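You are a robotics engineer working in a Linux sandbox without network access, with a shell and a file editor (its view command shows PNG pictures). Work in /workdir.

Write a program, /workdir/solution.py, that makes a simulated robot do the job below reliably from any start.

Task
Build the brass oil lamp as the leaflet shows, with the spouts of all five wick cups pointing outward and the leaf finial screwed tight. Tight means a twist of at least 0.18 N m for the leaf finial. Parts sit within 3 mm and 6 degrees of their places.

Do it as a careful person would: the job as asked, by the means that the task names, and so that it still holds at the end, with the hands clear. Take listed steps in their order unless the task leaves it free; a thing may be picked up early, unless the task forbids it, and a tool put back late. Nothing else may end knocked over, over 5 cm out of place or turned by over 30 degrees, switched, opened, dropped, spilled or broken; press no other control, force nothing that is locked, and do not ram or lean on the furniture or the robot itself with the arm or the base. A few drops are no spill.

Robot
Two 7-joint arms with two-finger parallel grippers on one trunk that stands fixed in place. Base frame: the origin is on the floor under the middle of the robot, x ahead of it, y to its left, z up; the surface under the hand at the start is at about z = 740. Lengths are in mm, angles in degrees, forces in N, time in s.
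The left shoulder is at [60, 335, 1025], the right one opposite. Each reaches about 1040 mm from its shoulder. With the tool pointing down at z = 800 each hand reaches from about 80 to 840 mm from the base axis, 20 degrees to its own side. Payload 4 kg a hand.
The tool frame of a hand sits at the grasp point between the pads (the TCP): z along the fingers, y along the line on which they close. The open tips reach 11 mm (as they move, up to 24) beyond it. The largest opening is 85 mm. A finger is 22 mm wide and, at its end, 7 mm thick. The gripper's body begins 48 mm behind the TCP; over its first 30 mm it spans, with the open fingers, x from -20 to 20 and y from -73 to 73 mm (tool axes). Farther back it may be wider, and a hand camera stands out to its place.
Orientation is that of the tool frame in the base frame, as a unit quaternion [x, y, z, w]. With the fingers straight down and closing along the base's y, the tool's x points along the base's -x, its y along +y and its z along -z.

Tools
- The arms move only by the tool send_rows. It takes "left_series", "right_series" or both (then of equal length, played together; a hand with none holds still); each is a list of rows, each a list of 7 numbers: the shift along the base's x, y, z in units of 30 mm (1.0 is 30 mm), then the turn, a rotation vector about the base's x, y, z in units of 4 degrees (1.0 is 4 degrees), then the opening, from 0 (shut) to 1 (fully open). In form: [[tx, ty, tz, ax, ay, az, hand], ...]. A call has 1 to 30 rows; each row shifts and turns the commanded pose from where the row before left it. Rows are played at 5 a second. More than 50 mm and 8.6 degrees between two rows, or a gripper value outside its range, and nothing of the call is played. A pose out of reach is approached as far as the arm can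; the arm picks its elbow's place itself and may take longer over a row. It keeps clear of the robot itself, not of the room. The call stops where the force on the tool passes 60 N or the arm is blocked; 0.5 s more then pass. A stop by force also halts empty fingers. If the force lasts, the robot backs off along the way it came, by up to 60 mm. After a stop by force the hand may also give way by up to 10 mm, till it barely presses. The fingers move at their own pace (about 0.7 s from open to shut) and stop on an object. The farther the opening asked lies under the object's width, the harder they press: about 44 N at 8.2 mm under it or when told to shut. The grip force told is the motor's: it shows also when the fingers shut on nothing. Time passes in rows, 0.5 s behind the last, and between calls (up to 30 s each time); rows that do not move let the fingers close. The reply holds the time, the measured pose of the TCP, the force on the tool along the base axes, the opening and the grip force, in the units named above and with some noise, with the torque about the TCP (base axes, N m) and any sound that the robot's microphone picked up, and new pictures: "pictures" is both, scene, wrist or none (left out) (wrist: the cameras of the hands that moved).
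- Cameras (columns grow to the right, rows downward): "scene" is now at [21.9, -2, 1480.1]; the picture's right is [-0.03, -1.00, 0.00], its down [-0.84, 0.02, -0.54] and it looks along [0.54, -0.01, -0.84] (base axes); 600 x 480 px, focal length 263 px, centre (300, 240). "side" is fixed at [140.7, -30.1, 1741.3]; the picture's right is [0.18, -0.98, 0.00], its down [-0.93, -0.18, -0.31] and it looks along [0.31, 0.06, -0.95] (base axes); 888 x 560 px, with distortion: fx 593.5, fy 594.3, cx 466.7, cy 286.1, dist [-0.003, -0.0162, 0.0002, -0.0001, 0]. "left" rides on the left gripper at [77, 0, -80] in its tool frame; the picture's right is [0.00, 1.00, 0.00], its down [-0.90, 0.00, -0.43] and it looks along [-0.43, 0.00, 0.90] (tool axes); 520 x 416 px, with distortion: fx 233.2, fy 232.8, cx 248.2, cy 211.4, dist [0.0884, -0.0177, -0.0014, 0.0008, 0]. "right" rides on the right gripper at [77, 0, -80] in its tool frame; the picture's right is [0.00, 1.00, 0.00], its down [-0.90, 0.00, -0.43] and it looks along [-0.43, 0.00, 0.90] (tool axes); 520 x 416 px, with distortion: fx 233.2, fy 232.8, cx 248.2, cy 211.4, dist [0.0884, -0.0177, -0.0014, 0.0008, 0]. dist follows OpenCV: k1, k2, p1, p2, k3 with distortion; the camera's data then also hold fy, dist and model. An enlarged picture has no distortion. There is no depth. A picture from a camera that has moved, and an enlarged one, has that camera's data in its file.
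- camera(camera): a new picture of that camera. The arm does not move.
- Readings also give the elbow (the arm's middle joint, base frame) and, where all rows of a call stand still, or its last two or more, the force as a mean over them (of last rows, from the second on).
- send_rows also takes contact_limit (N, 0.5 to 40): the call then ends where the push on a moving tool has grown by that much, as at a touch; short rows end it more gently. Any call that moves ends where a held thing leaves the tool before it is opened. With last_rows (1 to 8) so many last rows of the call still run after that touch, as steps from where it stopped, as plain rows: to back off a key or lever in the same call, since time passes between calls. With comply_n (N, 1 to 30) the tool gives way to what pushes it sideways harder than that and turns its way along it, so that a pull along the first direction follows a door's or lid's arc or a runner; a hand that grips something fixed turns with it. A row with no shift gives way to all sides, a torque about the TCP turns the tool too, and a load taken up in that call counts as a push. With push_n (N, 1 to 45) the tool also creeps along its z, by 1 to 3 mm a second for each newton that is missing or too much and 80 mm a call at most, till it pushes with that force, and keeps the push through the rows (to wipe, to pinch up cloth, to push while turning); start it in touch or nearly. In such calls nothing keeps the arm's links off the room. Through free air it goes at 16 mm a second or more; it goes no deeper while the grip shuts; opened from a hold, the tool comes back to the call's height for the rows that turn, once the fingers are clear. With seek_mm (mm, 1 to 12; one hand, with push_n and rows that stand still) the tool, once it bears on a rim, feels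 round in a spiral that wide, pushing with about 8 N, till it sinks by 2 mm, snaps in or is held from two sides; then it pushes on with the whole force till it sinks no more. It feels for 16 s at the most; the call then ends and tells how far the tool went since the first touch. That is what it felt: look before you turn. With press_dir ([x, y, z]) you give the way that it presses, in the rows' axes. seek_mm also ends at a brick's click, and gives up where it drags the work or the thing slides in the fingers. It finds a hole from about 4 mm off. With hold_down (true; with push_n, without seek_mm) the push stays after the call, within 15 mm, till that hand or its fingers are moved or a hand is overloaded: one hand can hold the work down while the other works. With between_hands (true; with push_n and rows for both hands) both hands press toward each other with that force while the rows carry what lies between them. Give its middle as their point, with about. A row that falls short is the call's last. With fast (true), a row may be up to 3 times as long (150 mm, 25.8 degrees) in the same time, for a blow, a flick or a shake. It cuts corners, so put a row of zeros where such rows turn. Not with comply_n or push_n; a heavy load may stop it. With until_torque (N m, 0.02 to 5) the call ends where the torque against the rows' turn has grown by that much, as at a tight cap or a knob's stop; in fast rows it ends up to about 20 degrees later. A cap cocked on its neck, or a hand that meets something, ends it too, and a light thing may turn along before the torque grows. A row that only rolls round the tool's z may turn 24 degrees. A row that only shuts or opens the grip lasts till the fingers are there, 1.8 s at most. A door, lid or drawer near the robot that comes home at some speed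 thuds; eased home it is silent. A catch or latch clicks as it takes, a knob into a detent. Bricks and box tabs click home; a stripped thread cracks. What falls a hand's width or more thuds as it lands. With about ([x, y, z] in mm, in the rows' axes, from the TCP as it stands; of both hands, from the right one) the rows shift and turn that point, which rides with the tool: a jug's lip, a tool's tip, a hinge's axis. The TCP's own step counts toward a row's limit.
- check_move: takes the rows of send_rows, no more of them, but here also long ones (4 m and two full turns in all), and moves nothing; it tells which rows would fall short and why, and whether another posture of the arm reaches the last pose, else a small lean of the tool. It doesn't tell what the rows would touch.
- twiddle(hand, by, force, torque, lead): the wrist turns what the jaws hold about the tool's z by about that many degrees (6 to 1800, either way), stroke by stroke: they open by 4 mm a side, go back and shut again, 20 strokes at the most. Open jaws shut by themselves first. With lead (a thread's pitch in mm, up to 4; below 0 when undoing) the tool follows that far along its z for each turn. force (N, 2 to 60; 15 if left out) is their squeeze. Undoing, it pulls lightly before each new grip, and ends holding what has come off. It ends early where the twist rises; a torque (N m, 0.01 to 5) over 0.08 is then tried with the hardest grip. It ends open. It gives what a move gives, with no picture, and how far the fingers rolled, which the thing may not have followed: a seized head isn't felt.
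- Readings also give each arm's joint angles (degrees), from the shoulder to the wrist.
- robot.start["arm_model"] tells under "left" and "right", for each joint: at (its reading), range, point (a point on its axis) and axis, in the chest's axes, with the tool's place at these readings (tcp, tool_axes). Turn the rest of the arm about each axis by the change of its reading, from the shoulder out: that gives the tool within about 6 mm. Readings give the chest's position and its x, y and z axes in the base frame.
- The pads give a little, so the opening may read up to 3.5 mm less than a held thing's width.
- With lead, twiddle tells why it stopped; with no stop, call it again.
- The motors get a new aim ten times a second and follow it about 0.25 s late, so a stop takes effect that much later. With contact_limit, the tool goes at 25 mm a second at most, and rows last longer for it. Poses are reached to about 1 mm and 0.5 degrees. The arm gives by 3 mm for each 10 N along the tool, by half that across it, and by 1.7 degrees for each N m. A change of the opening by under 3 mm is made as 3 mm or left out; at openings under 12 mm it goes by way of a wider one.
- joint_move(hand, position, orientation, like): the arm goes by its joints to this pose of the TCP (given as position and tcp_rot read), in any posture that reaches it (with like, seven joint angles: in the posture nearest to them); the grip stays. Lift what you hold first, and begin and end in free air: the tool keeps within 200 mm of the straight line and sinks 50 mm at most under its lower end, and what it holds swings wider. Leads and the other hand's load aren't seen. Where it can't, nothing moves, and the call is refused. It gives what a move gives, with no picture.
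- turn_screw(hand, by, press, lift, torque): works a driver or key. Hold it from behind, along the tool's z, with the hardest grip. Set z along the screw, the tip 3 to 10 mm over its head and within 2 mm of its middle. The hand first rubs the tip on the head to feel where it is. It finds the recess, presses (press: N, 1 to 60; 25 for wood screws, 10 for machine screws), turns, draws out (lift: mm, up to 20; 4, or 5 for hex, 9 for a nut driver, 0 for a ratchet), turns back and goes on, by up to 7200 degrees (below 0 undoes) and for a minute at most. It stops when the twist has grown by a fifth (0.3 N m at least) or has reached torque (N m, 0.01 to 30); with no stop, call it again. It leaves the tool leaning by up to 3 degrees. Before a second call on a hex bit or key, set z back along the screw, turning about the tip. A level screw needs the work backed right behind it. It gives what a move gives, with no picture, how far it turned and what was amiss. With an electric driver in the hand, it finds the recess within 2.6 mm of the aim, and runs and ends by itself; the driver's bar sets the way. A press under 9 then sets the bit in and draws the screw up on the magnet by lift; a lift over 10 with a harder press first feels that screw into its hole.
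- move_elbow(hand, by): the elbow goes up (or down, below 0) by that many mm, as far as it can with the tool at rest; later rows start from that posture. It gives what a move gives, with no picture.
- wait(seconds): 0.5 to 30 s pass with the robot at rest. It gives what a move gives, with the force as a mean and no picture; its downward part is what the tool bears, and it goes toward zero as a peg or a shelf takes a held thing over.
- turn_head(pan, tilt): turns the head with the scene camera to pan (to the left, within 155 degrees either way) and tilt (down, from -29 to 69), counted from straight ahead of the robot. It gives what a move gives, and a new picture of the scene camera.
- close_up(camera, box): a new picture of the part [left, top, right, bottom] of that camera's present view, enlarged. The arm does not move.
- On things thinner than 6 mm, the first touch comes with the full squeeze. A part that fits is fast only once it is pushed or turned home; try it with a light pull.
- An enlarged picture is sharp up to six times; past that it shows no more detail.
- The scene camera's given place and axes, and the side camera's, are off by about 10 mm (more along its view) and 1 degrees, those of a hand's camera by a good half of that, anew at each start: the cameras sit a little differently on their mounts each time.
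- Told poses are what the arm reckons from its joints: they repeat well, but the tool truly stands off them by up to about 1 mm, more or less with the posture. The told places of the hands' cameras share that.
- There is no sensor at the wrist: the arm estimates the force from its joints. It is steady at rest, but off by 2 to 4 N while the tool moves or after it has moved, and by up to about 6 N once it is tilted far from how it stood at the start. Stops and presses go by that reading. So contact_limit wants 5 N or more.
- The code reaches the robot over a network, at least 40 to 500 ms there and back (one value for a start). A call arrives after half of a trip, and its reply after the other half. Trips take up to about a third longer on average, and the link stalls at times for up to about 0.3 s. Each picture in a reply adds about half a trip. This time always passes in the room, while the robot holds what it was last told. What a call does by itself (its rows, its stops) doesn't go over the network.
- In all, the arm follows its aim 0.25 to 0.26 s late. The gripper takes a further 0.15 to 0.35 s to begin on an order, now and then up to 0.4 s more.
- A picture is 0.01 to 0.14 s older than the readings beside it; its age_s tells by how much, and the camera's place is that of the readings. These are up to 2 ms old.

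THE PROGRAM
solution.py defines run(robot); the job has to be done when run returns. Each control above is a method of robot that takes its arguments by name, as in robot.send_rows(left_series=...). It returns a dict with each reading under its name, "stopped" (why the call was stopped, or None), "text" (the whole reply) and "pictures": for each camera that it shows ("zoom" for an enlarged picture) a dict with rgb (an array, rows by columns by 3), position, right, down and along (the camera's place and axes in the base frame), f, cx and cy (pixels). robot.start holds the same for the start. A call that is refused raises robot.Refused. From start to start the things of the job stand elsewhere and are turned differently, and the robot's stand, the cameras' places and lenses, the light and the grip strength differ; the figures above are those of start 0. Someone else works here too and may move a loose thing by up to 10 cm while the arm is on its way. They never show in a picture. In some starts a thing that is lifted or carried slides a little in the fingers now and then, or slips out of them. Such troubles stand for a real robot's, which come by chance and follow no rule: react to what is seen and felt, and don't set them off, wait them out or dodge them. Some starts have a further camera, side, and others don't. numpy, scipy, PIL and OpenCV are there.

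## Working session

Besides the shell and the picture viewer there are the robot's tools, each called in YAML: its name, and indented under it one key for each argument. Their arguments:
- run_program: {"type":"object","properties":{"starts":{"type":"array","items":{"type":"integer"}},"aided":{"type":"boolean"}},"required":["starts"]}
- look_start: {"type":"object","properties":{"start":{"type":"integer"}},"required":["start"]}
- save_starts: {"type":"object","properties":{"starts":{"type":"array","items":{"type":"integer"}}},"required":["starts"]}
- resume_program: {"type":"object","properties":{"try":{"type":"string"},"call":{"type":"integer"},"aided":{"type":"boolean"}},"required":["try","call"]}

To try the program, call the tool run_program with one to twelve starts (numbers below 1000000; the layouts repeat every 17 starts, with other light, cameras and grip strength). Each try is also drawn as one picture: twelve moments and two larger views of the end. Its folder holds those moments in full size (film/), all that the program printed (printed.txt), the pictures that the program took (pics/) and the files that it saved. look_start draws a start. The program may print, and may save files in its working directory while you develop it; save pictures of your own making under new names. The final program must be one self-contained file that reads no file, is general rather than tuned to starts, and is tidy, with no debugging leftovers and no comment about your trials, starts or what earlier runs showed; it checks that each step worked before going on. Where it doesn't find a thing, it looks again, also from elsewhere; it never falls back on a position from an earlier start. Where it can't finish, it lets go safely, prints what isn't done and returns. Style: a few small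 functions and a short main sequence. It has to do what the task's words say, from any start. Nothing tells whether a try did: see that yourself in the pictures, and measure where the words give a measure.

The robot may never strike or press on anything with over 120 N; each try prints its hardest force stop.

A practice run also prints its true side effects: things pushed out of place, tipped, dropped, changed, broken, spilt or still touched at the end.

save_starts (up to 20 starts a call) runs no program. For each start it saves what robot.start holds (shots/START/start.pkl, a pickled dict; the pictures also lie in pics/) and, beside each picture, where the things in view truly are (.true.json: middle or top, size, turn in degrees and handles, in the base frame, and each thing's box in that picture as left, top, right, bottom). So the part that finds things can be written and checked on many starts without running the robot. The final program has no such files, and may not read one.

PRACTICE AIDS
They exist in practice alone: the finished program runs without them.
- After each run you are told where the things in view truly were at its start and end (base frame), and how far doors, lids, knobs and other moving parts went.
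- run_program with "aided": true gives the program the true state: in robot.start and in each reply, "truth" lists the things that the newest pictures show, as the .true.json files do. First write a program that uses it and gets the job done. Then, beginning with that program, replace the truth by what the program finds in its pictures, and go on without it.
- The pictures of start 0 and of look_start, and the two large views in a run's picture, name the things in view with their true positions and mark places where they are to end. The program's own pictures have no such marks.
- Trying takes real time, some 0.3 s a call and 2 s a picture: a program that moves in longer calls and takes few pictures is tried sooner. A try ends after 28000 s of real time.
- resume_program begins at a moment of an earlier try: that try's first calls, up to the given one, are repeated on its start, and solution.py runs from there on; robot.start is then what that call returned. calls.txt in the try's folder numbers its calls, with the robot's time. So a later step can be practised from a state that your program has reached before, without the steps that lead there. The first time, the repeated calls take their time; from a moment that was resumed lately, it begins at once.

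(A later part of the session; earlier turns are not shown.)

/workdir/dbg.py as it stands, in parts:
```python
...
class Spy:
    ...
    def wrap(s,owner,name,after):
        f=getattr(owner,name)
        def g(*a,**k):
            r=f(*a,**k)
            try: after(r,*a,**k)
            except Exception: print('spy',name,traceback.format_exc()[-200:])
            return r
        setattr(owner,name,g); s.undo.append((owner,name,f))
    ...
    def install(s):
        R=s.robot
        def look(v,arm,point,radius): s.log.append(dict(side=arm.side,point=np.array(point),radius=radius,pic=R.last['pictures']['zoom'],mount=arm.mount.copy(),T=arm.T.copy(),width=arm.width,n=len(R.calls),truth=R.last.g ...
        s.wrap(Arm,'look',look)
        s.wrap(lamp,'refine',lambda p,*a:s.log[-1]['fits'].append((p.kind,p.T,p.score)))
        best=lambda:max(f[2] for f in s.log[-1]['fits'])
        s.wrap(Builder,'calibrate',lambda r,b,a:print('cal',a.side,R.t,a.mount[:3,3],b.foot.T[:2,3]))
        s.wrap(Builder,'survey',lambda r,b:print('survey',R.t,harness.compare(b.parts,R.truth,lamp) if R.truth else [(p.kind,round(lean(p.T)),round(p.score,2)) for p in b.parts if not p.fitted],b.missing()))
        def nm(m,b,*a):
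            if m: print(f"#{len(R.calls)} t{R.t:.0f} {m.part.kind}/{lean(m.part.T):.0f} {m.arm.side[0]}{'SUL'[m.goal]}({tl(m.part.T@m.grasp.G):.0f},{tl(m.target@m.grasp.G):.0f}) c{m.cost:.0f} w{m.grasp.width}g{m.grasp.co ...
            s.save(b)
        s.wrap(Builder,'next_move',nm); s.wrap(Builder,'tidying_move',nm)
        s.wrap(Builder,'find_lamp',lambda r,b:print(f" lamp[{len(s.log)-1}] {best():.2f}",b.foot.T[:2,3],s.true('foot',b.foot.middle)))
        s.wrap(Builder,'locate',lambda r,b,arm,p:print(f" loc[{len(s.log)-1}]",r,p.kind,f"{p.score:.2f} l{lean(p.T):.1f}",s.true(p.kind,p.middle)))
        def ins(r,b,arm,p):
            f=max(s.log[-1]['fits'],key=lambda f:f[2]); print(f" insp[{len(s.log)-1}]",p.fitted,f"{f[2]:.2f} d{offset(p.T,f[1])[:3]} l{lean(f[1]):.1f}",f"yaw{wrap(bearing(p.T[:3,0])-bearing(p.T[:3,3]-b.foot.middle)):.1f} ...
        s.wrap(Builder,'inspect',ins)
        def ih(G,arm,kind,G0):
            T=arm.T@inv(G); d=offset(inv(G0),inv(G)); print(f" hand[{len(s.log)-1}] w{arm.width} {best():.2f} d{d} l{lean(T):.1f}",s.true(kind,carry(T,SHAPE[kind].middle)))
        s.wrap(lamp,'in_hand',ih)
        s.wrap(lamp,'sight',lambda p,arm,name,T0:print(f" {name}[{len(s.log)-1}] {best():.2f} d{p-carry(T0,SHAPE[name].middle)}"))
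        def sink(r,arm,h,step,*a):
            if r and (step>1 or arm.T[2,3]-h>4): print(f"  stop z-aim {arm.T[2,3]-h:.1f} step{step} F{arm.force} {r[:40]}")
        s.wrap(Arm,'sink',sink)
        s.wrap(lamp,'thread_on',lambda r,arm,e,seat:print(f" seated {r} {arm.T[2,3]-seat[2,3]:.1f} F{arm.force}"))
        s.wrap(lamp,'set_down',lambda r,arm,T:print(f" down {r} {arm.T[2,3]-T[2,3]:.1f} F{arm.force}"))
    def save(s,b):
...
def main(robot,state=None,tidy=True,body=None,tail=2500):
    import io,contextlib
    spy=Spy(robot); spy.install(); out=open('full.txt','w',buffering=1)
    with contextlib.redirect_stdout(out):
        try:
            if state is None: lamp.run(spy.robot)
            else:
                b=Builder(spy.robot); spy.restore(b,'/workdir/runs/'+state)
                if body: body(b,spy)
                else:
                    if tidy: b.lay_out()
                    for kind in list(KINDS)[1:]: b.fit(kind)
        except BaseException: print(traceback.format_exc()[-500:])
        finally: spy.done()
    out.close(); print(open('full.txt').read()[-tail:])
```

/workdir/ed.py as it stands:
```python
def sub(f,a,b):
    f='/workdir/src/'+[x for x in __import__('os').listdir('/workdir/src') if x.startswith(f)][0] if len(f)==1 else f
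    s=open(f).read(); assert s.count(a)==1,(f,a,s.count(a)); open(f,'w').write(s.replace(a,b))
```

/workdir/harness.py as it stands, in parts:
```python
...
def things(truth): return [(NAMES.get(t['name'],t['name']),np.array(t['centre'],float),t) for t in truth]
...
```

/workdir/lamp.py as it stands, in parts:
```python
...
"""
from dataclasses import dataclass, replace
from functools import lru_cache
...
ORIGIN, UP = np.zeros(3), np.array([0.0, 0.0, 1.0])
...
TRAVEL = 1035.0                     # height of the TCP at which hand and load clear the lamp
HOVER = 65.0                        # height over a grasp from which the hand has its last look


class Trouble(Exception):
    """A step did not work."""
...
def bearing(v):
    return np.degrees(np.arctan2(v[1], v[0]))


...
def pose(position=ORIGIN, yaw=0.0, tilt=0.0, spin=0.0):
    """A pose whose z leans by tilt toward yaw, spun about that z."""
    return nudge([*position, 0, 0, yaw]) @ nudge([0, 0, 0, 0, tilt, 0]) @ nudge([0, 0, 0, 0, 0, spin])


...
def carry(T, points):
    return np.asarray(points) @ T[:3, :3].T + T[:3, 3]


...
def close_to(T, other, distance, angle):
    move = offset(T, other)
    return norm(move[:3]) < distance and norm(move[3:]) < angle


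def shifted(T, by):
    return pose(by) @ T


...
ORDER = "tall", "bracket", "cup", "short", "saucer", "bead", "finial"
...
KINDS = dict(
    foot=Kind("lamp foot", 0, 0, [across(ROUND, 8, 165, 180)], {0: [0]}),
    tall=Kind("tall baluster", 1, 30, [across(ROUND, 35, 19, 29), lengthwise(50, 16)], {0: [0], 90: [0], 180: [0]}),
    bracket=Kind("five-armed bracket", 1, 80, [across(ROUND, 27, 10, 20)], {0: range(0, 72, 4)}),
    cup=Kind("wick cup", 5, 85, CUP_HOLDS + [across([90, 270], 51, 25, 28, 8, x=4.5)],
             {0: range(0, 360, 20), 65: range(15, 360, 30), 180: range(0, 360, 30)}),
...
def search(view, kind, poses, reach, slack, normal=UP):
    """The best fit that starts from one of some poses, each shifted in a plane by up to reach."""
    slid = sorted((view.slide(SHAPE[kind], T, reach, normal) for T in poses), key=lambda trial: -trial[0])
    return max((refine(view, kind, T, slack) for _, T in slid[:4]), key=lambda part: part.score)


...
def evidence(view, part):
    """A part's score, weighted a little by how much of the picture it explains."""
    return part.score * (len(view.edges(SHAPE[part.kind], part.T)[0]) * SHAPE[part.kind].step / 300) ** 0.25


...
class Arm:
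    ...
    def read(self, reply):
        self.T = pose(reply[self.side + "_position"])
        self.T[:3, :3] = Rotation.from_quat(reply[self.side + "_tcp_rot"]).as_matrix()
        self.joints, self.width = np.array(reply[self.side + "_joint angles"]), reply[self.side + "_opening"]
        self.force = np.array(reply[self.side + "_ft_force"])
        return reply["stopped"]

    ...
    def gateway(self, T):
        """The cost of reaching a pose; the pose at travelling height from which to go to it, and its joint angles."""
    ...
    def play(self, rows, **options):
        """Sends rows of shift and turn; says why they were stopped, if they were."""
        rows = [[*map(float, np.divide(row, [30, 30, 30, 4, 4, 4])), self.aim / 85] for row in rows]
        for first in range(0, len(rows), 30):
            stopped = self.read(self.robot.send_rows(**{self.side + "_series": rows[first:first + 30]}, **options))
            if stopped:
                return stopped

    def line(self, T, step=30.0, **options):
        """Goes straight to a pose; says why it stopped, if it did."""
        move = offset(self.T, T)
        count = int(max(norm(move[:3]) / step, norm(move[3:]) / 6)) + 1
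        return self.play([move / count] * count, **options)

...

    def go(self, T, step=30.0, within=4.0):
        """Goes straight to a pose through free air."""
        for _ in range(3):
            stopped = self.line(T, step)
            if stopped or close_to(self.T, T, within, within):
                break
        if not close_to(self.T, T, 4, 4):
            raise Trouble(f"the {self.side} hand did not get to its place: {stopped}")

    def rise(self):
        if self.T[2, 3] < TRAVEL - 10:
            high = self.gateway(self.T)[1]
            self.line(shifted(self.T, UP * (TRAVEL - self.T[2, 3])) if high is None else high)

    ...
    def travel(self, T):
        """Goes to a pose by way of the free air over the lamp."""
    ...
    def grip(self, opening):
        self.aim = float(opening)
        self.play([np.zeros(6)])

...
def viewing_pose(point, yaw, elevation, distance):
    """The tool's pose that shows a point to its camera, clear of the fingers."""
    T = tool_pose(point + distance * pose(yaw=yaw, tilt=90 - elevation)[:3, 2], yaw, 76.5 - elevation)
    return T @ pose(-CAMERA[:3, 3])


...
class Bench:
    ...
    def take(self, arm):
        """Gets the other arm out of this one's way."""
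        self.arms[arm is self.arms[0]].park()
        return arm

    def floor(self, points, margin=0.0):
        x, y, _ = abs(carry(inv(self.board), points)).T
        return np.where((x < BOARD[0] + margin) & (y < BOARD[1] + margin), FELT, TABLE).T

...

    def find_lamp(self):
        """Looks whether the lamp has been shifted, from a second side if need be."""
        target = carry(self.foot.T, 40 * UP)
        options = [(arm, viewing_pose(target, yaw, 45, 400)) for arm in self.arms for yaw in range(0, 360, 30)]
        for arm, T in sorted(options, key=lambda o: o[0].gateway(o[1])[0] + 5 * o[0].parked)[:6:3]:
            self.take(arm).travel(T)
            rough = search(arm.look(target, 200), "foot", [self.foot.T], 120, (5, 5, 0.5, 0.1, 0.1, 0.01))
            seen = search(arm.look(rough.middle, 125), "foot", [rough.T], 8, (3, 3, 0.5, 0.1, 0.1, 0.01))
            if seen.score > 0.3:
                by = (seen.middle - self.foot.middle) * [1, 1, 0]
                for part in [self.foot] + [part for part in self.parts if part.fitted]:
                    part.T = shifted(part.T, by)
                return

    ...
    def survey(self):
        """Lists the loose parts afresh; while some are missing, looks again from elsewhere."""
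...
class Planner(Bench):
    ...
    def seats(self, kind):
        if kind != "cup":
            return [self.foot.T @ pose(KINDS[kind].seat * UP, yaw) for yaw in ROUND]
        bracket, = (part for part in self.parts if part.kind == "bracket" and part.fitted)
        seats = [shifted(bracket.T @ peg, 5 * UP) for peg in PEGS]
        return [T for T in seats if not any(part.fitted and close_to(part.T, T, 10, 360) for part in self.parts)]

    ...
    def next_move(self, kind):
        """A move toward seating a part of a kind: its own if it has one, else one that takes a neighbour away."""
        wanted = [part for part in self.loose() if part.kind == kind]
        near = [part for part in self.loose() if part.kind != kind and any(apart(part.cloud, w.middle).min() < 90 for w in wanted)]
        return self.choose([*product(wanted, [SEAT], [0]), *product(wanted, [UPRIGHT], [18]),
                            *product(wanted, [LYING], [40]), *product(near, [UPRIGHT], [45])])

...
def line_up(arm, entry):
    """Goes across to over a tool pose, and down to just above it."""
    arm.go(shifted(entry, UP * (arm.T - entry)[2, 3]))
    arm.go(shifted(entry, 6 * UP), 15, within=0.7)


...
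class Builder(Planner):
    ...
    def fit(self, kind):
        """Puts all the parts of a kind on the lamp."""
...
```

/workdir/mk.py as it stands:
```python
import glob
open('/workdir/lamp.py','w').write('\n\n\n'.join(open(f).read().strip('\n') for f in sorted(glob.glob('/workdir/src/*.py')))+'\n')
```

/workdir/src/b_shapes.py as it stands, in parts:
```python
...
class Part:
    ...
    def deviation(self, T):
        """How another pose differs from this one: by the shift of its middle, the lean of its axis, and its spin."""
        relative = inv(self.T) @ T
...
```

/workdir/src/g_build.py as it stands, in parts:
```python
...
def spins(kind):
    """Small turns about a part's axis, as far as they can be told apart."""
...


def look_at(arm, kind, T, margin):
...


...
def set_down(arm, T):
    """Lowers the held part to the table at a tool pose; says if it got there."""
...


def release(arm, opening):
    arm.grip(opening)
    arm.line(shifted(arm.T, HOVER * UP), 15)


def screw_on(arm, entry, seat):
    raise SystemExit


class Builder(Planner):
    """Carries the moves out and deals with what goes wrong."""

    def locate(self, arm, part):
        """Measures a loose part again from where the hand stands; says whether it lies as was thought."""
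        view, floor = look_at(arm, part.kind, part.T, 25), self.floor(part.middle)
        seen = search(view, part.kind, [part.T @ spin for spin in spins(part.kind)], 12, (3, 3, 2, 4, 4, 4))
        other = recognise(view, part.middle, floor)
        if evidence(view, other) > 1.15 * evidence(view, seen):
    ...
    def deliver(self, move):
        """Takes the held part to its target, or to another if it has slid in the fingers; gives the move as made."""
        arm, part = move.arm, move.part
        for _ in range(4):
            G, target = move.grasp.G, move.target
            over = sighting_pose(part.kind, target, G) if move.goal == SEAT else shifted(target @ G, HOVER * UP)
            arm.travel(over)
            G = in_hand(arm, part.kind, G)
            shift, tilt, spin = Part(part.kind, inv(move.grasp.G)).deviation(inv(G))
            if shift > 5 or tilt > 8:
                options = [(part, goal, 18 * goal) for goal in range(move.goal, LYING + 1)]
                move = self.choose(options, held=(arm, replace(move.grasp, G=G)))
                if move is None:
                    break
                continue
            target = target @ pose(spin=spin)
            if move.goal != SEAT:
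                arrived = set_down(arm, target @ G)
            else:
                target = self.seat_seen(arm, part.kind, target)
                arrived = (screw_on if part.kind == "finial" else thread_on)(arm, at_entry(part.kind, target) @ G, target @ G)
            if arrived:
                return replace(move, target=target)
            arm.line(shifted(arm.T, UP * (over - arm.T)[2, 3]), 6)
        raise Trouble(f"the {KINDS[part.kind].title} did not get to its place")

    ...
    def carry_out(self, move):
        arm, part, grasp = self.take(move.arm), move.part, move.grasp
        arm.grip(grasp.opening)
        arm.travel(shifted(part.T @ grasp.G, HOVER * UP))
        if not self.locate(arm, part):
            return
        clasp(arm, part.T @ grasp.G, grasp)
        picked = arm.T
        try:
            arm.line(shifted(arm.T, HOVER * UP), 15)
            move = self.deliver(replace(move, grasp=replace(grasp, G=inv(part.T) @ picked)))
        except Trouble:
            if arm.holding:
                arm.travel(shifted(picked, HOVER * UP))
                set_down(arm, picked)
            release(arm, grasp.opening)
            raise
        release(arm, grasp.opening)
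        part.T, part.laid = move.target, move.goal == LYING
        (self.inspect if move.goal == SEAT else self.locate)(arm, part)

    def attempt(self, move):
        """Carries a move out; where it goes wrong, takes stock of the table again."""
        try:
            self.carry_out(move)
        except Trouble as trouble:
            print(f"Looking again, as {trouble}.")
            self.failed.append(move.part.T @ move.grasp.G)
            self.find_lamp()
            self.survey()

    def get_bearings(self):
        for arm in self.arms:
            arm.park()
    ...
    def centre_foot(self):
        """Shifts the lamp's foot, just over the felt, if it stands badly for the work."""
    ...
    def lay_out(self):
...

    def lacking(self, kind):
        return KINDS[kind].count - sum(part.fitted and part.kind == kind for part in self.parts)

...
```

resume_program:
  try: "017_start12"
  call: 460
  aided: true

```text
start 12: the program ran to its end; ended at 1178 s after 26 calls; force stops 0; side effects: ol finial is still touched; picture: runs/019_start12/film.png
truly, at the start (base frame, mm): oil lamp foot middle [487.0, 53.0, 847.0], turned 99.0 degrees; tall baluster middle [328.0, 154.0, 775.0], turned -11.0 degrees; five-armed bracket middle [523.0, 237.0, 760.0], turned 111.0 degrees; short baluster middle [587.0, 104.0, 770.0], turned -14.0 degrees; copper drip saucer middle [582.0, -90.0, 763.0], turned 174.0 degrees; fluted bead middle [503.0, 377.0, 758.0], turned -95.0 degrees; spouted wick cup middle [291.0, -81.0, 755.0], turned -73.0 degrees; spouted wick cup middle [354.0, -258.0, 765.0], turned 134.0 degrees; spouted wick cup middle [429.0, -316.0, 765.0], turned -5.0 degrees; spouted wick cup middle [554.0, -233.0, 765.0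], turned -138.0 degrees; spouted wick cup middle [348.0, 350.0, 765.0], turned 139.0 degrees; leaf finial middle [423.0, -56.0, 759.0], turned -32.0 degrees; red felt board middle [451.0, 69.0, 745.0], turned -87.0 degrees; leaflet middle [816.0, 69.0, 873.0], turned -97.0 degrees
truly, at the end (base frame, mm): oil lamp foot middle [487.0, 53.0, 847.0], turned 99.0 degrees; tall baluster middle [487.0, 53.0, 805.0], turned -8.0 degrees; five-armed bracket middle [493.0, 53.0, 840.0], turned 96.0 degrees; short baluster middle [488.0, 53.0, 870.0], turned 158.0 degrees; copper drip saucer middle [488.0, 54.0, 903.0], turned 54.0 degrees; fluted bead middle [488.0, 53.0, 924.0], turned -96.0 degrees; spouted wick cup middle [554.0, 60.0, 850.0], turned 97.0 degrees; spouted wick cup middle [515.0, -8.0, 850.0], turned 23.0 degrees; spouted wick cup middle [438.0, 7.0, 850.0], turned -47.0 degrees; spouted wick cup middle [429.0, 85.0, 850.0], turned -119.0 degrees; spouted wick cup middle [501.0, 119.0, 850.0], turned 166.0 degrees; leaf finial middle [487.0, 53.0, 966.0], turned -150.0 degrees; red felt board middle [451.0, 69.0, 745.0], turned -87.0 degrees; leaflet middle [816.0, 69.0, 873.0], turned -97.0 degrees
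#2 t1117 finial/0 lS(-0,-0) c2 w5g0
 loc[0] True finial 0.56 l0.0 err[0.3 0.6 0.1] t0 y-129.0
 hand[1] w4.9 0.70 d[ 0.7 -0.2 -0.   0.   0.  -1.6] l0.2 err[0.4 0.1 1.2] t0 y120.0
 tip[2] 0.67 d[1.3 0.3 0.3]
up [487.7  54.1 998.6] j7 -152 j1 34 w4.9 [ 0.7 -1.  -0.6] [0.26, 0.11, 0.08] finial[487.  54. 977.]t0y120.0 foot[487.  53. 847.]t0y99.0 
entry [487.6  53.6 992.8] 20
touch [487.3  53.2 989. ] j7 -152 j1 34 w4.9 [ 0.4 -0.6  2.5] [0.18, 0.31, 0.13] finial[487.  53. 967.]t0y120.0 foot[487.  53. 847.]t0y99.0 
turn [487.4  53.2 988.5] j7 -30 j1 16 w4.9 [-0.6  0.7  3.3] [0.14, -0.06, 0.13] finial[487.  53. 967.]t0y-15.0 foot[487.  53. 847.]t0y99.0 
turn [487.2  53.1 987.8] j7 88 j1 2 w4.9 [-0.2  1.2  2.2] [0.01, 0.09, 0.09] finial[487.  53. 966.]t0y-150.0 foot[487.  53. 847.]t0y99.0 
calls 26
move)
    ~~~~~~~~~~~~^^^^^^
  File "/workdir/lamp.py", line 1202, in attempt
    self.carry_out(move)
    ~~~~~~~~~~~~~~^^^^^^
  File "/workdir/lamp.py", line 1188, in carry_out
    move = self.deliver(replace(move, grasp=replace(grasp, G=inv(part.T) @ picked)))
  File "/workdir/lamp.py", line 1164, in deliver
    arrived = (screw_on if part.kind == "finial" else thread_on)(arm, at_entry(part.kind, target) @ G, target @ G)
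  File "solution.py", line 18, in screw
    raise SystemExit
SystemExit

end t 1177.4 real 85
```

```bash
cd /workdir; cat > solution.py <<'E'
import sys; sys.path.insert(0,"/workdir")
from dbg import *
def body(b,spy):
    R=spy.robot
    def st(arm,tag,r=None):
        L=R.last; x=R.camera(camera=arm.side)
        tr={k:(c,t) for k,c,t in harness.things(x['truth'])}
        s=' '.join(f"{k[:3]}{tr[k][0][2]:.0f}t{tr[k][1]['tilt']}y{tr[k][1]['yaw']:.0f}" for k in('finial','foot') if k in tr)
        print(tag,f'z{arm.T[2,3]:.1f} y{bearing(arm.T[:3,0]):.0f} j7 {arm.joints[6]:.0f} j1 {arm.joints[0]:.0f} w{arm.width}',arm.force,L.get(arm.side+'_wrist_torque')[2],s,r or '')
    def roll(arm,deg,step,**o):
        n=int(np.ceil(abs(deg)/step)); return arm.play([[0,0,0,0,0,-deg/n]]*n,**o)
    def screw(arm,entry,seat):
        line_up(arm,entry)
        r=arm.sink(entry[2,3]-9,1.0,6); st(arm,'touch',r)
        for i in range(16):
            r=roll(arm,180,8,until_torque=0.15); 
            if r or i in(0,1,8,10): st(arm,f'turn{i}',r)
            if r: break
            arm.grip(46); roll(arm,-180,22.5); arm.play([[0,0,-0.625,0,0,0]]); arm.grip(0)
        print(R.calls[-2][2]['text'][-300:]); print('calls',len(R.calls))
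        for i in range(5):
            r=roll(arm,2,1); st(arm,'more',r)
        arm.grip(46); st(arm,'open')
        raise SystemExit
    lamp.screw_on=screw
    try: b.fit('finial')
    except SystemExit: pass
def run(robot): main(robot,'017_start12/state403.pkl',body=body,tail=2500)
E
```

```text
(no output)
```

resume_program:
  try: "017_start12"
  call: 460
  aided: true

```text
start 12: the program ran to its end; ended at 1197 s after 41 calls; force stops 0; side effects: none; picture: runs/020_start12/film.png
truly, at the start (base frame, mm): oil lamp foot middle [487.0, 53.0, 847.0], turned 99.0 degrees; tall baluster middle [328.0, 154.0, 775.0], turned -11.0 degrees; five-armed bracket middle [523.0, 237.0, 760.0], turned 111.0 degrees; short baluster middle [587.0, 104.0, 770.0], turned -14.0 degrees; copper drip saucer middle [582.0, -90.0, 763.0], turned 174.0 degrees; fluted bead middle [503.0, 377.0, 758.0], turned -95.0 degrees; spouted wick cup middle [291.0, -81.0, 755.0], turned -73.0 degrees; spouted wick cup middle [354.0, -258.0, 765.0], turned 134.0 degrees; spouted wick cup middle [429.0, -316.0, 765.0], turned -5.0 degrees; spouted wick cup middle [554.0, -233.0, 765.0], turned -138.0 degrees; spouted wick cup middle [348.0, 350.0, 765.0], turned 139.0 degrees; leaf finial middle [423.0, -56.0, 759.0], turned -32.0 degrees; red felt board middle [451.0, 69.0, 745.0], turned -87.0 degrees; leaflet middle [816.0, 69.0, 873.0], turned -97.0 degrees
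truly, at the end (base frame, mm): oil lamp foot middle [487.0, 53.0, 847.0], turned 99.0 degrees; tall baluster middle [487.0, 53.0, 805.0], turned -8.0 degrees; five-armed bracket middle [493.0, 53.0, 840.0], turned 96.0 degrees; short baluster middle [488.0, 53.0, 870.0], turned 158.0 degrees; copper drip saucer middle [488.0, 54.0, 903.0], turned 54.0 degrees; fluted bead middle [488.0, 53.0, 924.0], turned -96.0 degrees; spouted wick cup middle [554.0, 60.0, 850.0], turned 97.0 degrees; spouted wick cup middle [515.0, -8.0, 850.0], turned 23.0 degrees; spouted wick cup middle [438.0, 7.0, 850.0], turned -47.0 degrees; spouted wick cup middle [429.0, 86.0, 850.0], turned -119.0 degrees; spouted wick cup middle [501.0, 119.0, 850.0], turned 166.0 degrees; leaf finial middle [487.0, 53.0, 967.0], turned -90.0 degrees; red felt board middle [451.0, 69.0, 745.0], turned -87.0 degrees; leaflet middle [816.0, 69.0, 873.0], turned -97.0 degrees
#2 t1117 finial/0 lS(-0,-0) c2 w5g0
 loc[0] True finial 0.58 l0.0 err[0.3 0.6 0.1] t0 y-129.0
 hand[1] w4.9 0.66 d[ 0.7 -1.  -0.2 -0.   0.  -1.6] l0.1 err[-0.1 -0.   0.6] t0 y119.0
 tip[2] 0.68 d[1.3 0.3 0.3]
  stop z-aim 5.2 step1.0 F[ 0.3 -0.2  0.8] stopped in row 14 (left hand): the force
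touch z988.7 y120 j7 -152 j1 34 w4.9 [ 0.3 -0.2  0.8] 0.13 fin967t0y120 foo847t0y99 stopped in row 14 (left hand): the force on the tool changed by as much as was asked; the commanded pose now lies on the row's line, as far along as the tool got
turn0 z987.9 y-60 j7 10 j1 10 w4.9 [-1.2 -0.6 -3.4] 0.04 fin967t0y-60 foo847t0y99 
turn1 z987.3 y100 j7 -102 j1 68 w4.9 [ 0.1 -0.6 -0.8] -0.03 fin967t0y-80 foo847t0y99 stopped in row 4 (left hand): the torque grew by the amount asked; the commanded pose is now the measured one

left joints allow a turn about the tool's z of: [350.0, -90.0]
chest position: [0.0, 0.1, 1024.9]
chest axes: [[1.0, 0.0, 0.0], [0.0, 1.0, 0.0], [0.0, 0.0, 1.0]]
head pan, tilt: [4.9, 55.0]
stopped in row 4 (left hand): the torque grew by the amount asked; the commanded pose is now the measured one
calls 29
more z987.3 y98 j7 -100 j1 68 w4.9 [ 0.3 -0.1 -0.8] 0.05 fin967t0y-82 foo847t0y99 
more z987.3 y96 j7 -98 j1 68 w5.3 [-0.3  0.4 -1.3] 0.06 fin967t0y-84 foo847t0y99 
more z987.3 y94 j7 -97 j1 68 w5.3 [ 0.   0.5 -0.8] 0.07 fin967t0y-86 foo847t0y99 
more z987.3 y92 j7 -95 j1 67 w5.3 [ 0.6  0.7 -0.9] 0.12 fin967t0y-88 foo847t0y99 
more z987.3 y90 j7 -93 j1 67 w5.3 [ 0.6  0.4 -1.3] 0.1 fin967t0y-90 foo847t0y99 
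open z987.3 y90 j7 -93 j1 67 w46.0 [ 0.6  0.4 -1.3] 0.08 fin967t0y-90 foo847t0y99 
end t 1196.3 real 121
```

```bash
cd /workdir; python3 - <<'E'
s=open('solution.py').read()
s=s.replace("until_torque=0.15","until_torque=0.35").replace("roll(arm,-180,22.5)","roll(arm,-180,8)").replace("if r or i in(0,1,8,10): st","if r or i%3==0: st").replace("print(R.calls[-2][2]['text'][-300:]); ","").replace("r or '')","(r or '')[:20],[l for l in L['text'].split('\\n') if 'ound' in l or 'hear' in l])")
open('solution.py','w').write(s)
E
```

```text
(no output)
```

resume_program:
  try: "017_start12"
  call: 460
  aided: true

```text
start 12: the program ran to its end; ended at 1379 s after 97 calls; force stops 0; side effects: none; picture: runs/021_start12/film.png
truly, at the start (base frame, mm): oil lamp foot middle [487.0, 53.0, 847.0], turned 99.0 degrees; tall baluster middle [328.0, 154.0, 775.0], turned -11.0 degrees; five-armed bracket middle [523.0, 237.0, 760.0], turned 111.0 degrees; short baluster middle [587.0, 104.0, 770.0], turned -14.0 degrees; copper drip saucer middle [582.0, -90.0, 763.0], turned 174.0 degrees; fluted bead middle [503.0, 377.0, 758.0], turned -95.0 degrees; spouted wick cup middle [291.0, -81.0, 755.0], turned -73.0 degrees; spouted wick cup middle [354.0, -258.0, 765.0], turned 134.0 degrees; spouted wick cup middle [429.0, -316.0, 765.0], turned -5.0 degrees; spouted wick cup middle [554.0, -233.0, 765.0], turned -138.0 degrees; spouted wick cup middle [348.0, 350.0, 765.0], turned 139.0 degrees; leaf finial middle [423.0, -56.0, 759.0], turned -32.0 degrees; red felt board middle [451.0, 69.0, 745.0], turned -87.0 degrees; leaflet middle [816.0, 69.0, 873.0], turned -97.0 degrees
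truly, at the end (base frame, mm): oil lamp foot middle [488.0, 52.0, 847.0], turned 93.0 degrees; tall baluster middle [488.0, 52.0, 805.0], turned -13.0 degrees; five-armed bracket middle [494.0, 52.0, 840.0], turned 91.0 degrees; short baluster middle [489.0, 52.0, 870.0], turned 152.0 degrees; copper drip saucer middle [489.0, 53.0, 903.0], turned 48.0 degrees; fluted bead middle [489.0, 52.0, 924.0], turned -102.0 degrees; spouted wick cup middle [555.0, 52.0, 850.0], turned 91.0 degrees; spouted wick cup middle [510.0, -11.0, 850.0], turned 18.0 degrees; spouted wick cup middle [434.0, 12.0, 850.0], turned -53.0 degrees; spouted wick cup middle [434.0, 91.0, 850.0], turned -125.0 degrees; spouted wick cup middle [508.0, 116.0, 850.0], turned 160.0 degrees; leaf finial middle [488.0, 52.0, 960.0], turned 83.0 degrees; red felt board middle [451.0, 69.0, 745.0], turned -87.0 degrees; leaflet middle [816.0, 69.0, 873.0], turned -97.0 degrees
#2 t1117 finial/0 lS(-0,-0) c2 w5g0
 loc[0] True finial 0.56 l0.0 err[0.4 0.5 0.2] t0 y-129.0
 hand[1] w4.9 0.69 d[ 0.7 -0.4  0.2 -0.   0.  -1.7] l0.1 err[0.2 0.7 0.2] t0 y120.0
 tip[2] 0.69 d[0.9 0.2 0.2]
  stop z-aim 4.4 step1.0 F[ 0.  -0.3 -0.2] stopped in row 13 (left hand): the force
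touch z988.6 y120 j7 -152 j1 34 w4.9 [ 0.  -0.3 -0.2] 0.03 fin967t0y120 foo847t0y99 stopped in row 13 (l []
turn0 z988.1 y-60 j7 9 j1 10 w4.9 [-3.8  3.6 -0.4] 0.07 fin967t0y-60 foo847t0y99  []
turn3 z986.1 y-60 j7 11 j1 12 w5.3 [-1.3  3.1 -0.3] 0.09 fin965t0y120 foo847t0y98  []
turn6 z984.4 y-60 j7 11 j1 12 w4.9 [-0.9  1.9  0.1] -0.03 fin963t0y-60 foo847t0y98  []
turn9 z982.3 y-60 j7 11 j1 12 w5.3 [-1.2  2.7 -0.5] 0.13 fin961t0y120 foo847t0y98  []
turn12 z981.7 y91 j7 -124 j1 32 w5.3 [-0.4  0.9 -0.6] -0.35 fin960t0y90 foo847t0y98 stopped in row 5 (le []
calls 85
more z981.7 y90 j7 -124 j1 32 w5.3 [-1.2 -0.1 -0.6] 0.39 fin960t0y90 foo847t0y98  []
more z981.7 y88 j7 -122 j1 32 w5.3 [-1.4 -0.6 -0.5] 0.52 fin960t0y89 foo847t0y98  []
more z981.7 y86 j7 -120 j1 32 w5.3 [-1.7 -0.4  0.2] 0.52 fin960t0y87 foo847t0y96  []
more z981.4 y84 j7 -119 j1 32 w5.3 [-1.  -0.3 -0.1] 0.54 fin960t0y85 foo847t0y95  []
more z981.4 y82 j7 -116 j1 31 w5.3 [-0.6 -0.5  0.2] 0.53 fin960t0y83 foo847t0y93  []
open z981.5 y81 j7 -116 j1 31 w46.0 [-0.8 -0.7 -0.2] 0.06 fin960t0y83 foo847t0y93  []
end t 1377.8 real 471
```

```bash
cd /workdir; grep -i -c "crack" runs/021_start12/calls_full.txt; grep -i "sound\|thud\|click" runs/02*/calls_full.txt | head -5
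python3 - <<'E'
from ed import sub
sub('d','''        self.force = np.array(reply[self.side + "_ft_force"])
''','''        self.twist = reply[self.side + "_wrist_torque"][2]
''')
sub('d','''    def go(self, T, step=30.0, within=4.0):''','''    def roll(self, degrees, step=8.0, **options):
        """Turns the tool clockwise as seen from above; says why it stopped, if it did."""
        count = int(abs(degrees) / step) + 1
        return self.play([[0, 0, 0, 0, 0, -degrees / count]] * count, **options)

    def go(self, T, step=30.0, within=4.0):''')
sub('a','''HOVER = 65.0                        # height over a grasp from which the hand has its last look
''','''HOVER = 65.0                        # height over a grasp from which the hand has its last look
PITCH = 1.25                        # of the rod's thread
TIGHT = 0.32                        # N m: the twist that the finial needs, and a margin for the reading's error
''')
sub('g','''def release(arm, opening):
    arm.grip(opening)
    arm.line(shifted(arm.T, HOVER * UP), 15)


def screw_on(arm, entry, seat):
    raise SystemExit
''','''def put_back(arm, T):
    """Lowers what the hand holds to the tool pose at which it was taken, or else until it rests where it is."""
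    with suppress(Trouble):
        arm.travel(shifted(T, HOVER * UP))
    arm.sink(T[2, 3] - 1.5, 2, 8)


def release(arm, opening):
    arm.grip(opening)
    arm.line(shifted(arm.T, HOVER * UP), 15)


def screw_on(arm, entry, seat):
    """Sets the held finial on the rod and turns it by half turns until it is tight; says if it got onto the rod."""
    line_up(arm, entry)
    arm.sink(entry[2, 3] - 9, 1.0, 6)
    if arm.T[2, 3] > entry[2, 3] - 2 or not arm.holding:
        return False
    start, slack = bearing(arm.T[:3, 0]), arm.twist
    while arm.holding and arm.T[2, 3] > seat[2, 3] - 4:
        if not arm.roll(wrap(bearing(arm.T[:3, 0]) - start + 90) + 90, until_torque=TIGHT):
            arm.grip(44)
            arm.roll(-180)
            arm.play([[0, 0, -PITCH / 2, 0, 0, 0]])
            arm.grip(0)
        elif arm.roll(4, 1.0) or arm.twist - slack > TIGHT:
            break
    tight = arm.twist - slack > TIGHT and arm.T[2, 3] < seat[2, 3] + 3
    arm.grip(20)
    if not tight:
        raise Trouble("the finial did not get tight on its seat")
    return True
''')
sub('g','''                return replace(move, target=target)
''','''                return replace(move, target=target @ pose(spin=Part(part.kind, target).deviation(arm.T @ inv(G))[2]))
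''')
sub('g','''            if arm.holding:
                arm.travel(shifted(picked, HOVER * UP))
                set_down(arm, picked)
''','''            if arm.holding:
                put_back(arm, picked)
''')
sub('a','''from dataclasses import''','''from contextlib import suppress
from dataclasses import''')
sub('g','''    def attempt(self, move):''','''    def check_cups(self):
        """Looks from above how the bracket is turned, and which of its pegs bear a cup."""
        bracket, = self.fitted("bracket")
        arm = self.view_from(bracket.middle, 76, 400)[0]
        if not self.fitted("saucer"):
            poses = [bracket.T @ pose(spin=spin) for spin in range(-36, 36, 4)]
            seen = search(arm.look(bracket.middle, 100), "bracket", poses, 5, (2, 2, 0.5, 0.1, 0.1, 3))
            bracket.T = bracket.T @ pose(spin=bracket.deviation(seen.T)[2] * (seen.score > 0.3))
        self.parts = [part for part in self.parts if part not in self.fitted("cup")]
        for T in self.seats("cup"):
            view = look_at(arm, "cup", T, 20)
            cup = search(view, "cup", [T @ spin for spin in spins("cup")], 8, (2, 2, 1, 2, 2, 3))
            peg = search(view, "seat", [shifted(T, -5 * UP)], 6, (2, 2, 0.5, 0.3, 0.3, 0.01))
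            if evidence(view, cup) > evidence(view, peg):
                self.parts.append(Part("cup", T, cup.score, fitted=True))

    def attempt(self, move):''')
sub('g','''            self.find_lamp()
            self.survey()
''','''            self.find_lamp()
            if self.fitted("bracket"):
                self.check_cups()
            self.survey()
''')
sub('e','''    def find_lamp(self):
        """Looks whether the lamp has been shifted, from a second side if need be."""
        target = carry(self.foot.T, 40 * UP)
        options = [(arm, viewing_pose(target, yaw, 45, 400)) for arm in self.arms for yaw in range(0, 360, 30)]
        for arm, T in sorted(options, key=lambda o: o[0].gateway(o[1])[0] + 5 * o[0].parked)[:6:3]:
            self.take(arm).travel(T)
''','''    def viewers(self, target, elevation):
        """Brings a hand to look at a point, and again from another side each time it is asked; gives the arm."""
        options = [(arm, viewing_pose(target, yaw, elevation, 400)) for arm in self.arms for yaw in range(0, 360, 30)]
        for arm, T in sorted(options, key=lambda o: o[0].gateway(o[1])[0] + 5 * o[0].parked)[:6:3]:
            self.take(arm).travel(T)
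            yield arm

    def find_lamp(self):
        """Looks whether the lamp has been shifted, from a second side if need be."""
        target = carry(self.foot.T, 40 * UP)
        for arm in self.viewers(target, 45):
''')
sub('g','self.view_from(bracket.middle, 76, 400)[0]','next(self.viewers(bracket.middle, 76))')
sub('e','''    def floor(self, points''','''    def fitted(self, kind):
        return [part for part in self.parts if part.fitted and part.kind == kind]

    def floor(self, points''')
sub('f','''        bracket, = (part for part in self.parts if part.kind == "bracket" and part.fitted)
''','''        bracket, = self.fitted("bracket")
''')
sub('f','''if not any(part.fitted and close_to(part.T, T, 10, 360) for part in self.parts)]''','''if not any(close_to(cup.T, T, 10, 360) for cup in self.fitted("cup"))]''')
s=open('src/g_build.py').read()
i=s.index('    def lacking(self, kind):')
s=s[:i]+'''    def lacking(self):
        return [kind for kind in ORDER if len(self.fitted(kind)) < KINDS[kind].count]

    def assemble(self):
        """Puts on the lamp, in the leaflet's order, the parts that it lacks."""
        for _ in range(45):
            if not self.lacking():
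                return
            kind = self.lacking()[0]
            move = self.next_move(kind)
            if move is None:
                self.survey()
                move = self.next_move(kind)
            if move is None:
                raise Trouble(f"no {KINDS[kind].title} is in sight and within reach")
            self.attempt(move)
        raise Trouble("too many moves came to nothing")


def run(robot):
    builder = Builder(robot)
    try:
        builder.get_bearings()
        builder.centre_foot()
        builder.lay_out()
        builder.assemble()
        print("The lamp is built.")
    except (Trouble, robot.Refused) as trouble:
        print(f"Stopped, as {trouble}. Not fitted:", ", ".join(KINDS[kind].title for kind in builder.lacking()))
    for arm in builder.arms:
        arm.rise()
'''
open('src/g_build.py','w').write(s)
s=open('dbg.py').read()
s=s.replace("for kind in list(KINDS)[1:]: b.fit(kind)","b.assemble()").replace("{arm.force}","{F(arm)}")
s=s.replace("        R=s.robot\n","        R=s.robot\n        F=lambda arm:np.array(R.last.get(arm.side+'_ft_force',0))\n")
s=s.replace("        s.wrap(lamp,'set_down'","""        s.wrap(Arm,'roll',lambda r,arm,deg,*a,**k:(r or abs(deg)<10) and print(f"  roll {deg:.0f} z{arm.T[2,3]:.1f} tw{arm.twist} j7 {arm.joints[6]:.0f} {(r or '')[:45]}"))
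        s.wrap(lamp,'screw_on',lambda r,arm,e,seat:print(f" screwed {r} {arm.T[2,3]-seat[2,3]:.1f} tw{arm.twist} j{arm.joints}"))
        def cc(r,b):
            print(' cups',len(b.fitted('cup')),f"bracket {bearing(b.fitted('bracket')[0].T[:3,0]):.1f}",[(i,{k:round(max(f[2] for f in s.log[i]['fits'] if f[0]==k),2) for k in {f[0] for f in s.log[i]['fits']}}) for i in range(len(s.log)-5,len(s.log))])
        s.wrap(Builder,'check_cups',cc)
        s.wrap(lamp,'set_down'""")
open('dbg.py','w').write(s)
E
python3 mk.py; python3 -c "import lamp"
cat > solution.py <<'E'
import sys; sys.path.insert(0,"/workdir")
from dbg import *
def run(robot): main(robot,tail=300)
E
grep -n "force" src/*.py | head
```

```text
0
```

```bash
cd /workdir; python3 - <<'E'
from ed import sub
s=open('src/g_build.py').read()
i,j=s.index('    start, slack = bearing'),s.index('class Builder')
s=s[:i]+'''    start = bearing(arm.T[:3, 0])
    while arm.holding and arm.T[2, 3] > seat[2, 3] - 4:
        stopped = arm.roll(wrap(bearing(arm.T[:3, 0]) - start + 90) + 90, until_torque=TIGHT + 0.08)
        if stopped:
            arm.roll(5, 1.1)
        twist = arm.twist
        arm.grip(44)
        if twist - arm.twist > TIGHT:
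            if arm.T[2, 3] > seat[2, 3] + 3.5:
                raise Trouble("the finial got tight above its seat")
            return True
        if not stopped:
            arm.roll(-180)
            arm.play([[0, 0, -PITCH / 2, 0, 0, 0]])
        arm.grip(0)
    arm.grip(44)
    raise Trouble("the finial did not get tight")


'''+s[j:]
open('src/g_build.py','w').write(s)
sub('a','TIGHT = 0.32 ','TIGHT = 0.25 ')
s=open('dbg.py').read()
s=s.replace("""f" screwed {r} {arm.T[2,3]-seat[2,3]:.1f} tw{arm.twist}""","""f" screwed {r} {arm.T[2,3]-seat[2,3]:.1f} tw{R.calls[-2][2][arm.side+'_wrist_torque'][2]}-{arm.twist}""")
open('dbg.py','w').write(s)
E
python3 mk.py; python3 -c "import lamp, dbg"
```

```text
(no output)
```

run_program:
  starts: [51,52,53,55]
  aided: true

```text
start 51: the program ran to its end; ended at 1518 s after 763 calls; force stops 0; side effects: none; picture: runs/022_start51/film.png
truly, at the start (base frame, mm): oil lamp foot middle [382.0, -72.0, 847.0], turned 154.0 degrees; tall baluster middle [403.0, 192.0, 775.0], turned -131.0 degrees; five-armed bracket middle [646.0, 231.0, 760.0], turned -179.0 degrees; short baluster middle [307.0, 211.0, 753.0], turned -75.0 degrees; copper drip saucer middle [625.0, -230.0, 763.0], turned -6.0 degrees; fluted bead middle [451.0, 112.0, 758.0], turned 35.0 degrees; spouted wick cup middle [382.0, 121.0, 765.0], turned -176.0 degrees; spouted wick cup middle [523.0, -78.0, 765.0], turned -115.0 degrees; spouted wick cup middle [374.0, -314.0, 765.0], turned -102.0 degrees; spouted wick cup middle [375.0, -239.0, 765.0], turned 56.0 degrees; spouted wick cup middle [476.0, 174.0, 765.0], turned 160.0 degrees; leaf finial middle [501.0, -233.0, 759.0], turned 118.0 degrees; red felt board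 middle [503.0, -45.0, 745.0], turned -91.0 degrees
truly, at the end (base frame, mm): oil lamp foot middle [413.0, -13.0, 847.0], turned 154.0 degrees; tall baluster middle [413.0, -13.0, 805.0], turned -131.0 degrees; five-armed bracket middle [407.0, -14.0, 840.0], turned -76.0 degrees; short baluster middle [413.0, -13.0, 870.0], turned -38.0 degrees; copper drip saucer middle [413.0, -12.0, 903.0], turned -7.0 degrees; fluted bead middle [413.0, -13.0, 924.0], turned 49.0 degrees; spouted wick cup middle [475.0, -38.0, 850.0], turned 68.0 degrees; spouted wick cup middle [378.0, 44.0, 850.0], turned -149.0 degrees; spouted wick cup middle [456.0, 39.0, 850.0], turned 140.0 degrees; spouted wick cup middle [409.0, -80.0, 850.0], turned -5.0 degrees; spouted wick cup middle [348.0, -28.0, 850.0], turned -82.0 degrees; leaf finial middle [413.0, -13.0, 960.0], turned -5.0 degrees; red felt board middle [503.0, -45.0, 745.0], turned -91.0 degrees
oll 5 z992.4 tw0.06 j7 139 
  roll 180 z985.5 tw-0.14 j7 138 stopped in row 3 (right hand): the torque gre
  roll 5 z985.5 tw0.38 j7 134 
 screwed True 2.1 tw0.38-0.09 j[ 41.5  25.6   0.6  84.7  -1.4  70.1 133.9]
 insp[217] True 0.69 d[ 0.8 -0.   0.5] l0.6 
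The lamp is built.
end t 1517.5 real 1832

start 52: the program ran to its end; ended at 1180 s after 542 calls; force stops 0; side effects: none; picture: runs/022_start52/film.png
truly, at the start (base frame, mm): oil lamp foot middle [388.0, 15.0, 847.0], turned -169.0 degrees; tall baluster middle [557.0, 245.0, 775.0], turned -105.0 degrees; five-armed bracket middle [579.0, -16.0, 760.0], turned -164.0 degrees; short baluster middle [455.0, -154.0, 770.0], turned 94.0 degrees; copper drip saucer middle [554.0, -175.0, 763.0], turned -112.0 degrees; fluted bead middle [668.0, 228.0, 752.0], turned 98.0 degrees; spouted wick cup middle [384.0, 167.0, 765.0], turned 77.0 degrees; spouted wick cup middle [321.0, -270.0, 755.0], turned -127.0 degrees; spouted wick cup middle [499.0, -326.0, 765.0], turned 100.0 degrees; spouted wick cup middle [332.0, -109.0, 755.0], turned -36.0 degrees; spouted wick cup middle [374.0, 328.0, 765.0], turned 178.0 degrees; leaf finial middle [614.0, -339.0, 759.0], turned 115.0 degrees; red felt board middle [505.0, -4.0, 745.0], turned -90.0 degrees
truly, at the end (base frame, mm): oil lamp foot middle [417.0, 33.0, 847.0], turned -170.0 degrees; tall baluster middle [417.0, 32.0, 805.0], turned -90.0 degrees; five-armed bracket middle [424.0, 34.0, 840.0], turned 97.0 degrees; short baluster middle [417.0, 33.0, 870.0], turned 112.0 degrees; copper drip saucer middle [417.0, 32.0, 903.0], turned 124.0 degrees; fluted bead middle [418.0, 32.0, 924.0], turned -21.0 degrees; spouted wick cup middle [446.0, -28.0, 850.0], turned 23.0 degrees; spouted wick cup middle [431.0, 99.0, 850.0], turned 167.0 degrees; spouted wick cup middle [359.0, 66.0, 850.0], turned -119.0 degrees; spouted wick cup middle [485.0, 41.0, 850.0], turned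 94.0 degrees; spouted wick cup middle [369.0, -13.0, 850.0], turned -47.0 degrees; leaf finial middle [417.0, 33.0, 960.0], turned -75.0 degrees; red felt board middle [505.0, -4.0, 745.0], turned -90.0 degrees
rr[0.9 1.3 1.1] t0 y-75.0
 tip[106] 0.70 d[0.5 0.2 0.3]
  stop z-aim 6.4 step1.0 F[0.4 4.4 2.1] stopped in row 12 (left hand): the force
 screwed True 3.0 tw0.18--0.11 j[ 15.2  27.1 -35.1  88.3  14.7  67.5  22.8]
 insp[107] True 0.76 d[-0.2 -2.  -0.2] l1.2 
The lamp is built.
end t 1179.7 real 1468

start 53: the program ran to its end; ended at 1123 s after 548 calls; force stops 0; side effects: none; picture: runs/022_start53/film.png
truly, at the start (base frame, mm): oil lamp foot middle [364.0, -9.0, 847.0], turned -86.0 degrees; tall baluster middle [453.0, 306.0, 775.0], turned -152.0 degrees; five-armed bracket middle [643.0, 327.0, 760.0], turned -109.0 degrees; short baluster middle [494.0, 483.0, 753.0], turned 7.0 degrees; copper drip saucer middle [526.0, 69.0, 763.0], turned -38.0 degrees; fluted bead middle [428.0, 489.0, 748.0], turned -17.0 degrees; spouted wick cup middle [631.0, 127.0, 765.0], turned -120.0 degrees; spouted wick cup middle [672.0, -38.0, 755.0], turned 131.0 degrees; spouted wick cup middle [461.0, -176.0, 765.0], turned -151.0 degrees; spouted wick cup middle [605.0, -315.0, 755.0], turned -178.0 degrees; spouted wick cup middle [378.0, 379.0, 765.0], turned -175.0 degrees; leaf finial middle [452.0, -318.0, 753.0], turned -177.0 degrees; red felt board middle [505.0, 75.0, 745.0], turned -90.0 degrees
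truly, at the end (base frame, mm): oil lamp foot middle [413.0, -28.0, 847.0], turned -81.0 degrees; tall baluster middle [414.0, -28.0, 805.0], turned -142.0 degrees; five-armed bracket middle [416.0, -33.0, 840.0], turned 26.0 degrees; short baluster middle [413.0, -27.0, 870.0], turned -98.0 degrees; copper drip saucer middle [413.0, -28.0, 903.0], turned -38.0 degrees; fluted bead middle [413.0, -28.0, 924.0], turned -23.0 degrees; spouted wick cup middle [425.0, 39.0, 850.0], turned 172.0 degrees; spouted wick cup middle [364.0, -74.0, 850.0], turned -49.0 degrees; spouted wick cup middle [355.0, 4.0, 850.0], turned -119.0 degrees; spouted wick cup middle [443.0, -87.0, 850.0], turned 25.0 degrees; spouted wick cup middle [480.0, -18.0, 850.0], turned 98.0 degrees; leaf finial middle [413.0, -28.0, 960.0], turned 174.0 degrees; red felt board middle [505.0, 75.0, 745.0], turned -90.0 degrees
 row 15 (right hand): the forc
  roll 180 z981.6 tw-0.07 j7 137 stopped in row 3 (right hand): the torque gre
  roll 5 z981.6 tw0.51 j7 133 
 screwed True 1.1 tw0.51-0.16 j[ 40.1  24.3  -0.1  87.6  -0.3  68.  132.8]
 insp[124] True 0.77 d[1.2 0.2 0.4] l1.3 
The lamp is built.
end t 1122.7 real 1419

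start 55: the program ran to its end; ended at 1671 s after 744 calls; force stops 0; side effects: none; picture: runs/022_start55/film.png
truly, at the start (base frame, mm): oil lamp foot middle [574.0, 72.0, 847.0], turned -96.0 degrees; tall baluster middle [534.0, 507.0, 756.0], turned 170.0 degrees; five-armed bracket middle [658.0, 357.0, 760.0], turned 11.0 degrees; short baluster middle [663.0, -13.0, 770.0], turned -50.0 degrees; copper drip saucer middle [640.0, -109.0, 763.0], turned 12.0 degrees; fluted bead middle [499.0, 262.0, 758.0], turned 159.0 degrees; spouted wick cup middle [587.0, 232.0, 765.0], turned 18.0 degrees; spouted wick cup middle [465.0, -35.0, 765.0], turned 129.0 degrees; spouted wick cup middle [461.0, -275.0, 765.0], turned -162.0 degrees; spouted wick cup middle [699.0, -262.0, 754.0], turned 47.0 degrees; spouted wick cup middle [443.0, 305.0, 765.0], turned 92.0 degrees; leaf finial middle [533.0, -318.0, 750.0], turned 94.0 degrees; red felt board middle [554.0, 74.0, 745.0], turned -96.0 degrees
truly, at the end (base frame, mm): oil lamp foot middle [573.0, 73.0, 847.0], turned -96.0 degrees; tall baluster middle [573.0, 73.0, 805.0], turned -67.0 degrees; five-armed bracket middle [569.0, 70.0, 840.0], turned -53.0 degrees; short baluster middle [501.0, -130.0, 770.0], turned -82.0 degrees; copper drip saucer middle [640.0, -108.0, 763.0], turned 12.0 degrees; fluted bead middle [497.0, 263.0, 758.0], turned 160.0 degrees; spouted wick cup middle [519.0, 113.0, 850.0], turned -125.0 degrees; spouted wick cup middle [593.0, 137.0, 850.0], turned 163.0 degrees; spouted wick cup middle [429.0, -299.0, 760.0], turned -42.0 degrees; spouted wick cup middle [520.0, 34.0, 850.0], turned -54.0 degrees; spouted wick cup middle [595.0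, 10.0, 850.0], turned 19.0 degrees; leaf finial middle [534.0, -319.0, 749.0], turned 91.0 degrees
/0:0.62 short/0:0.78 saucer/0:0.83 bead/0:0.76 cup/0:0.86 cup/0:0.80 MISS cup [ 429. -299.  760.] t90 cup/0:0.89 cup/0:0.85 finial/99:0.64 ['cup']
Stopped, as no wick cup is in sight and within reach. Not fitted: wick cup, short baluster, drip saucer, fluted bead, leaf finial
end t 1655.0 real 1784
```

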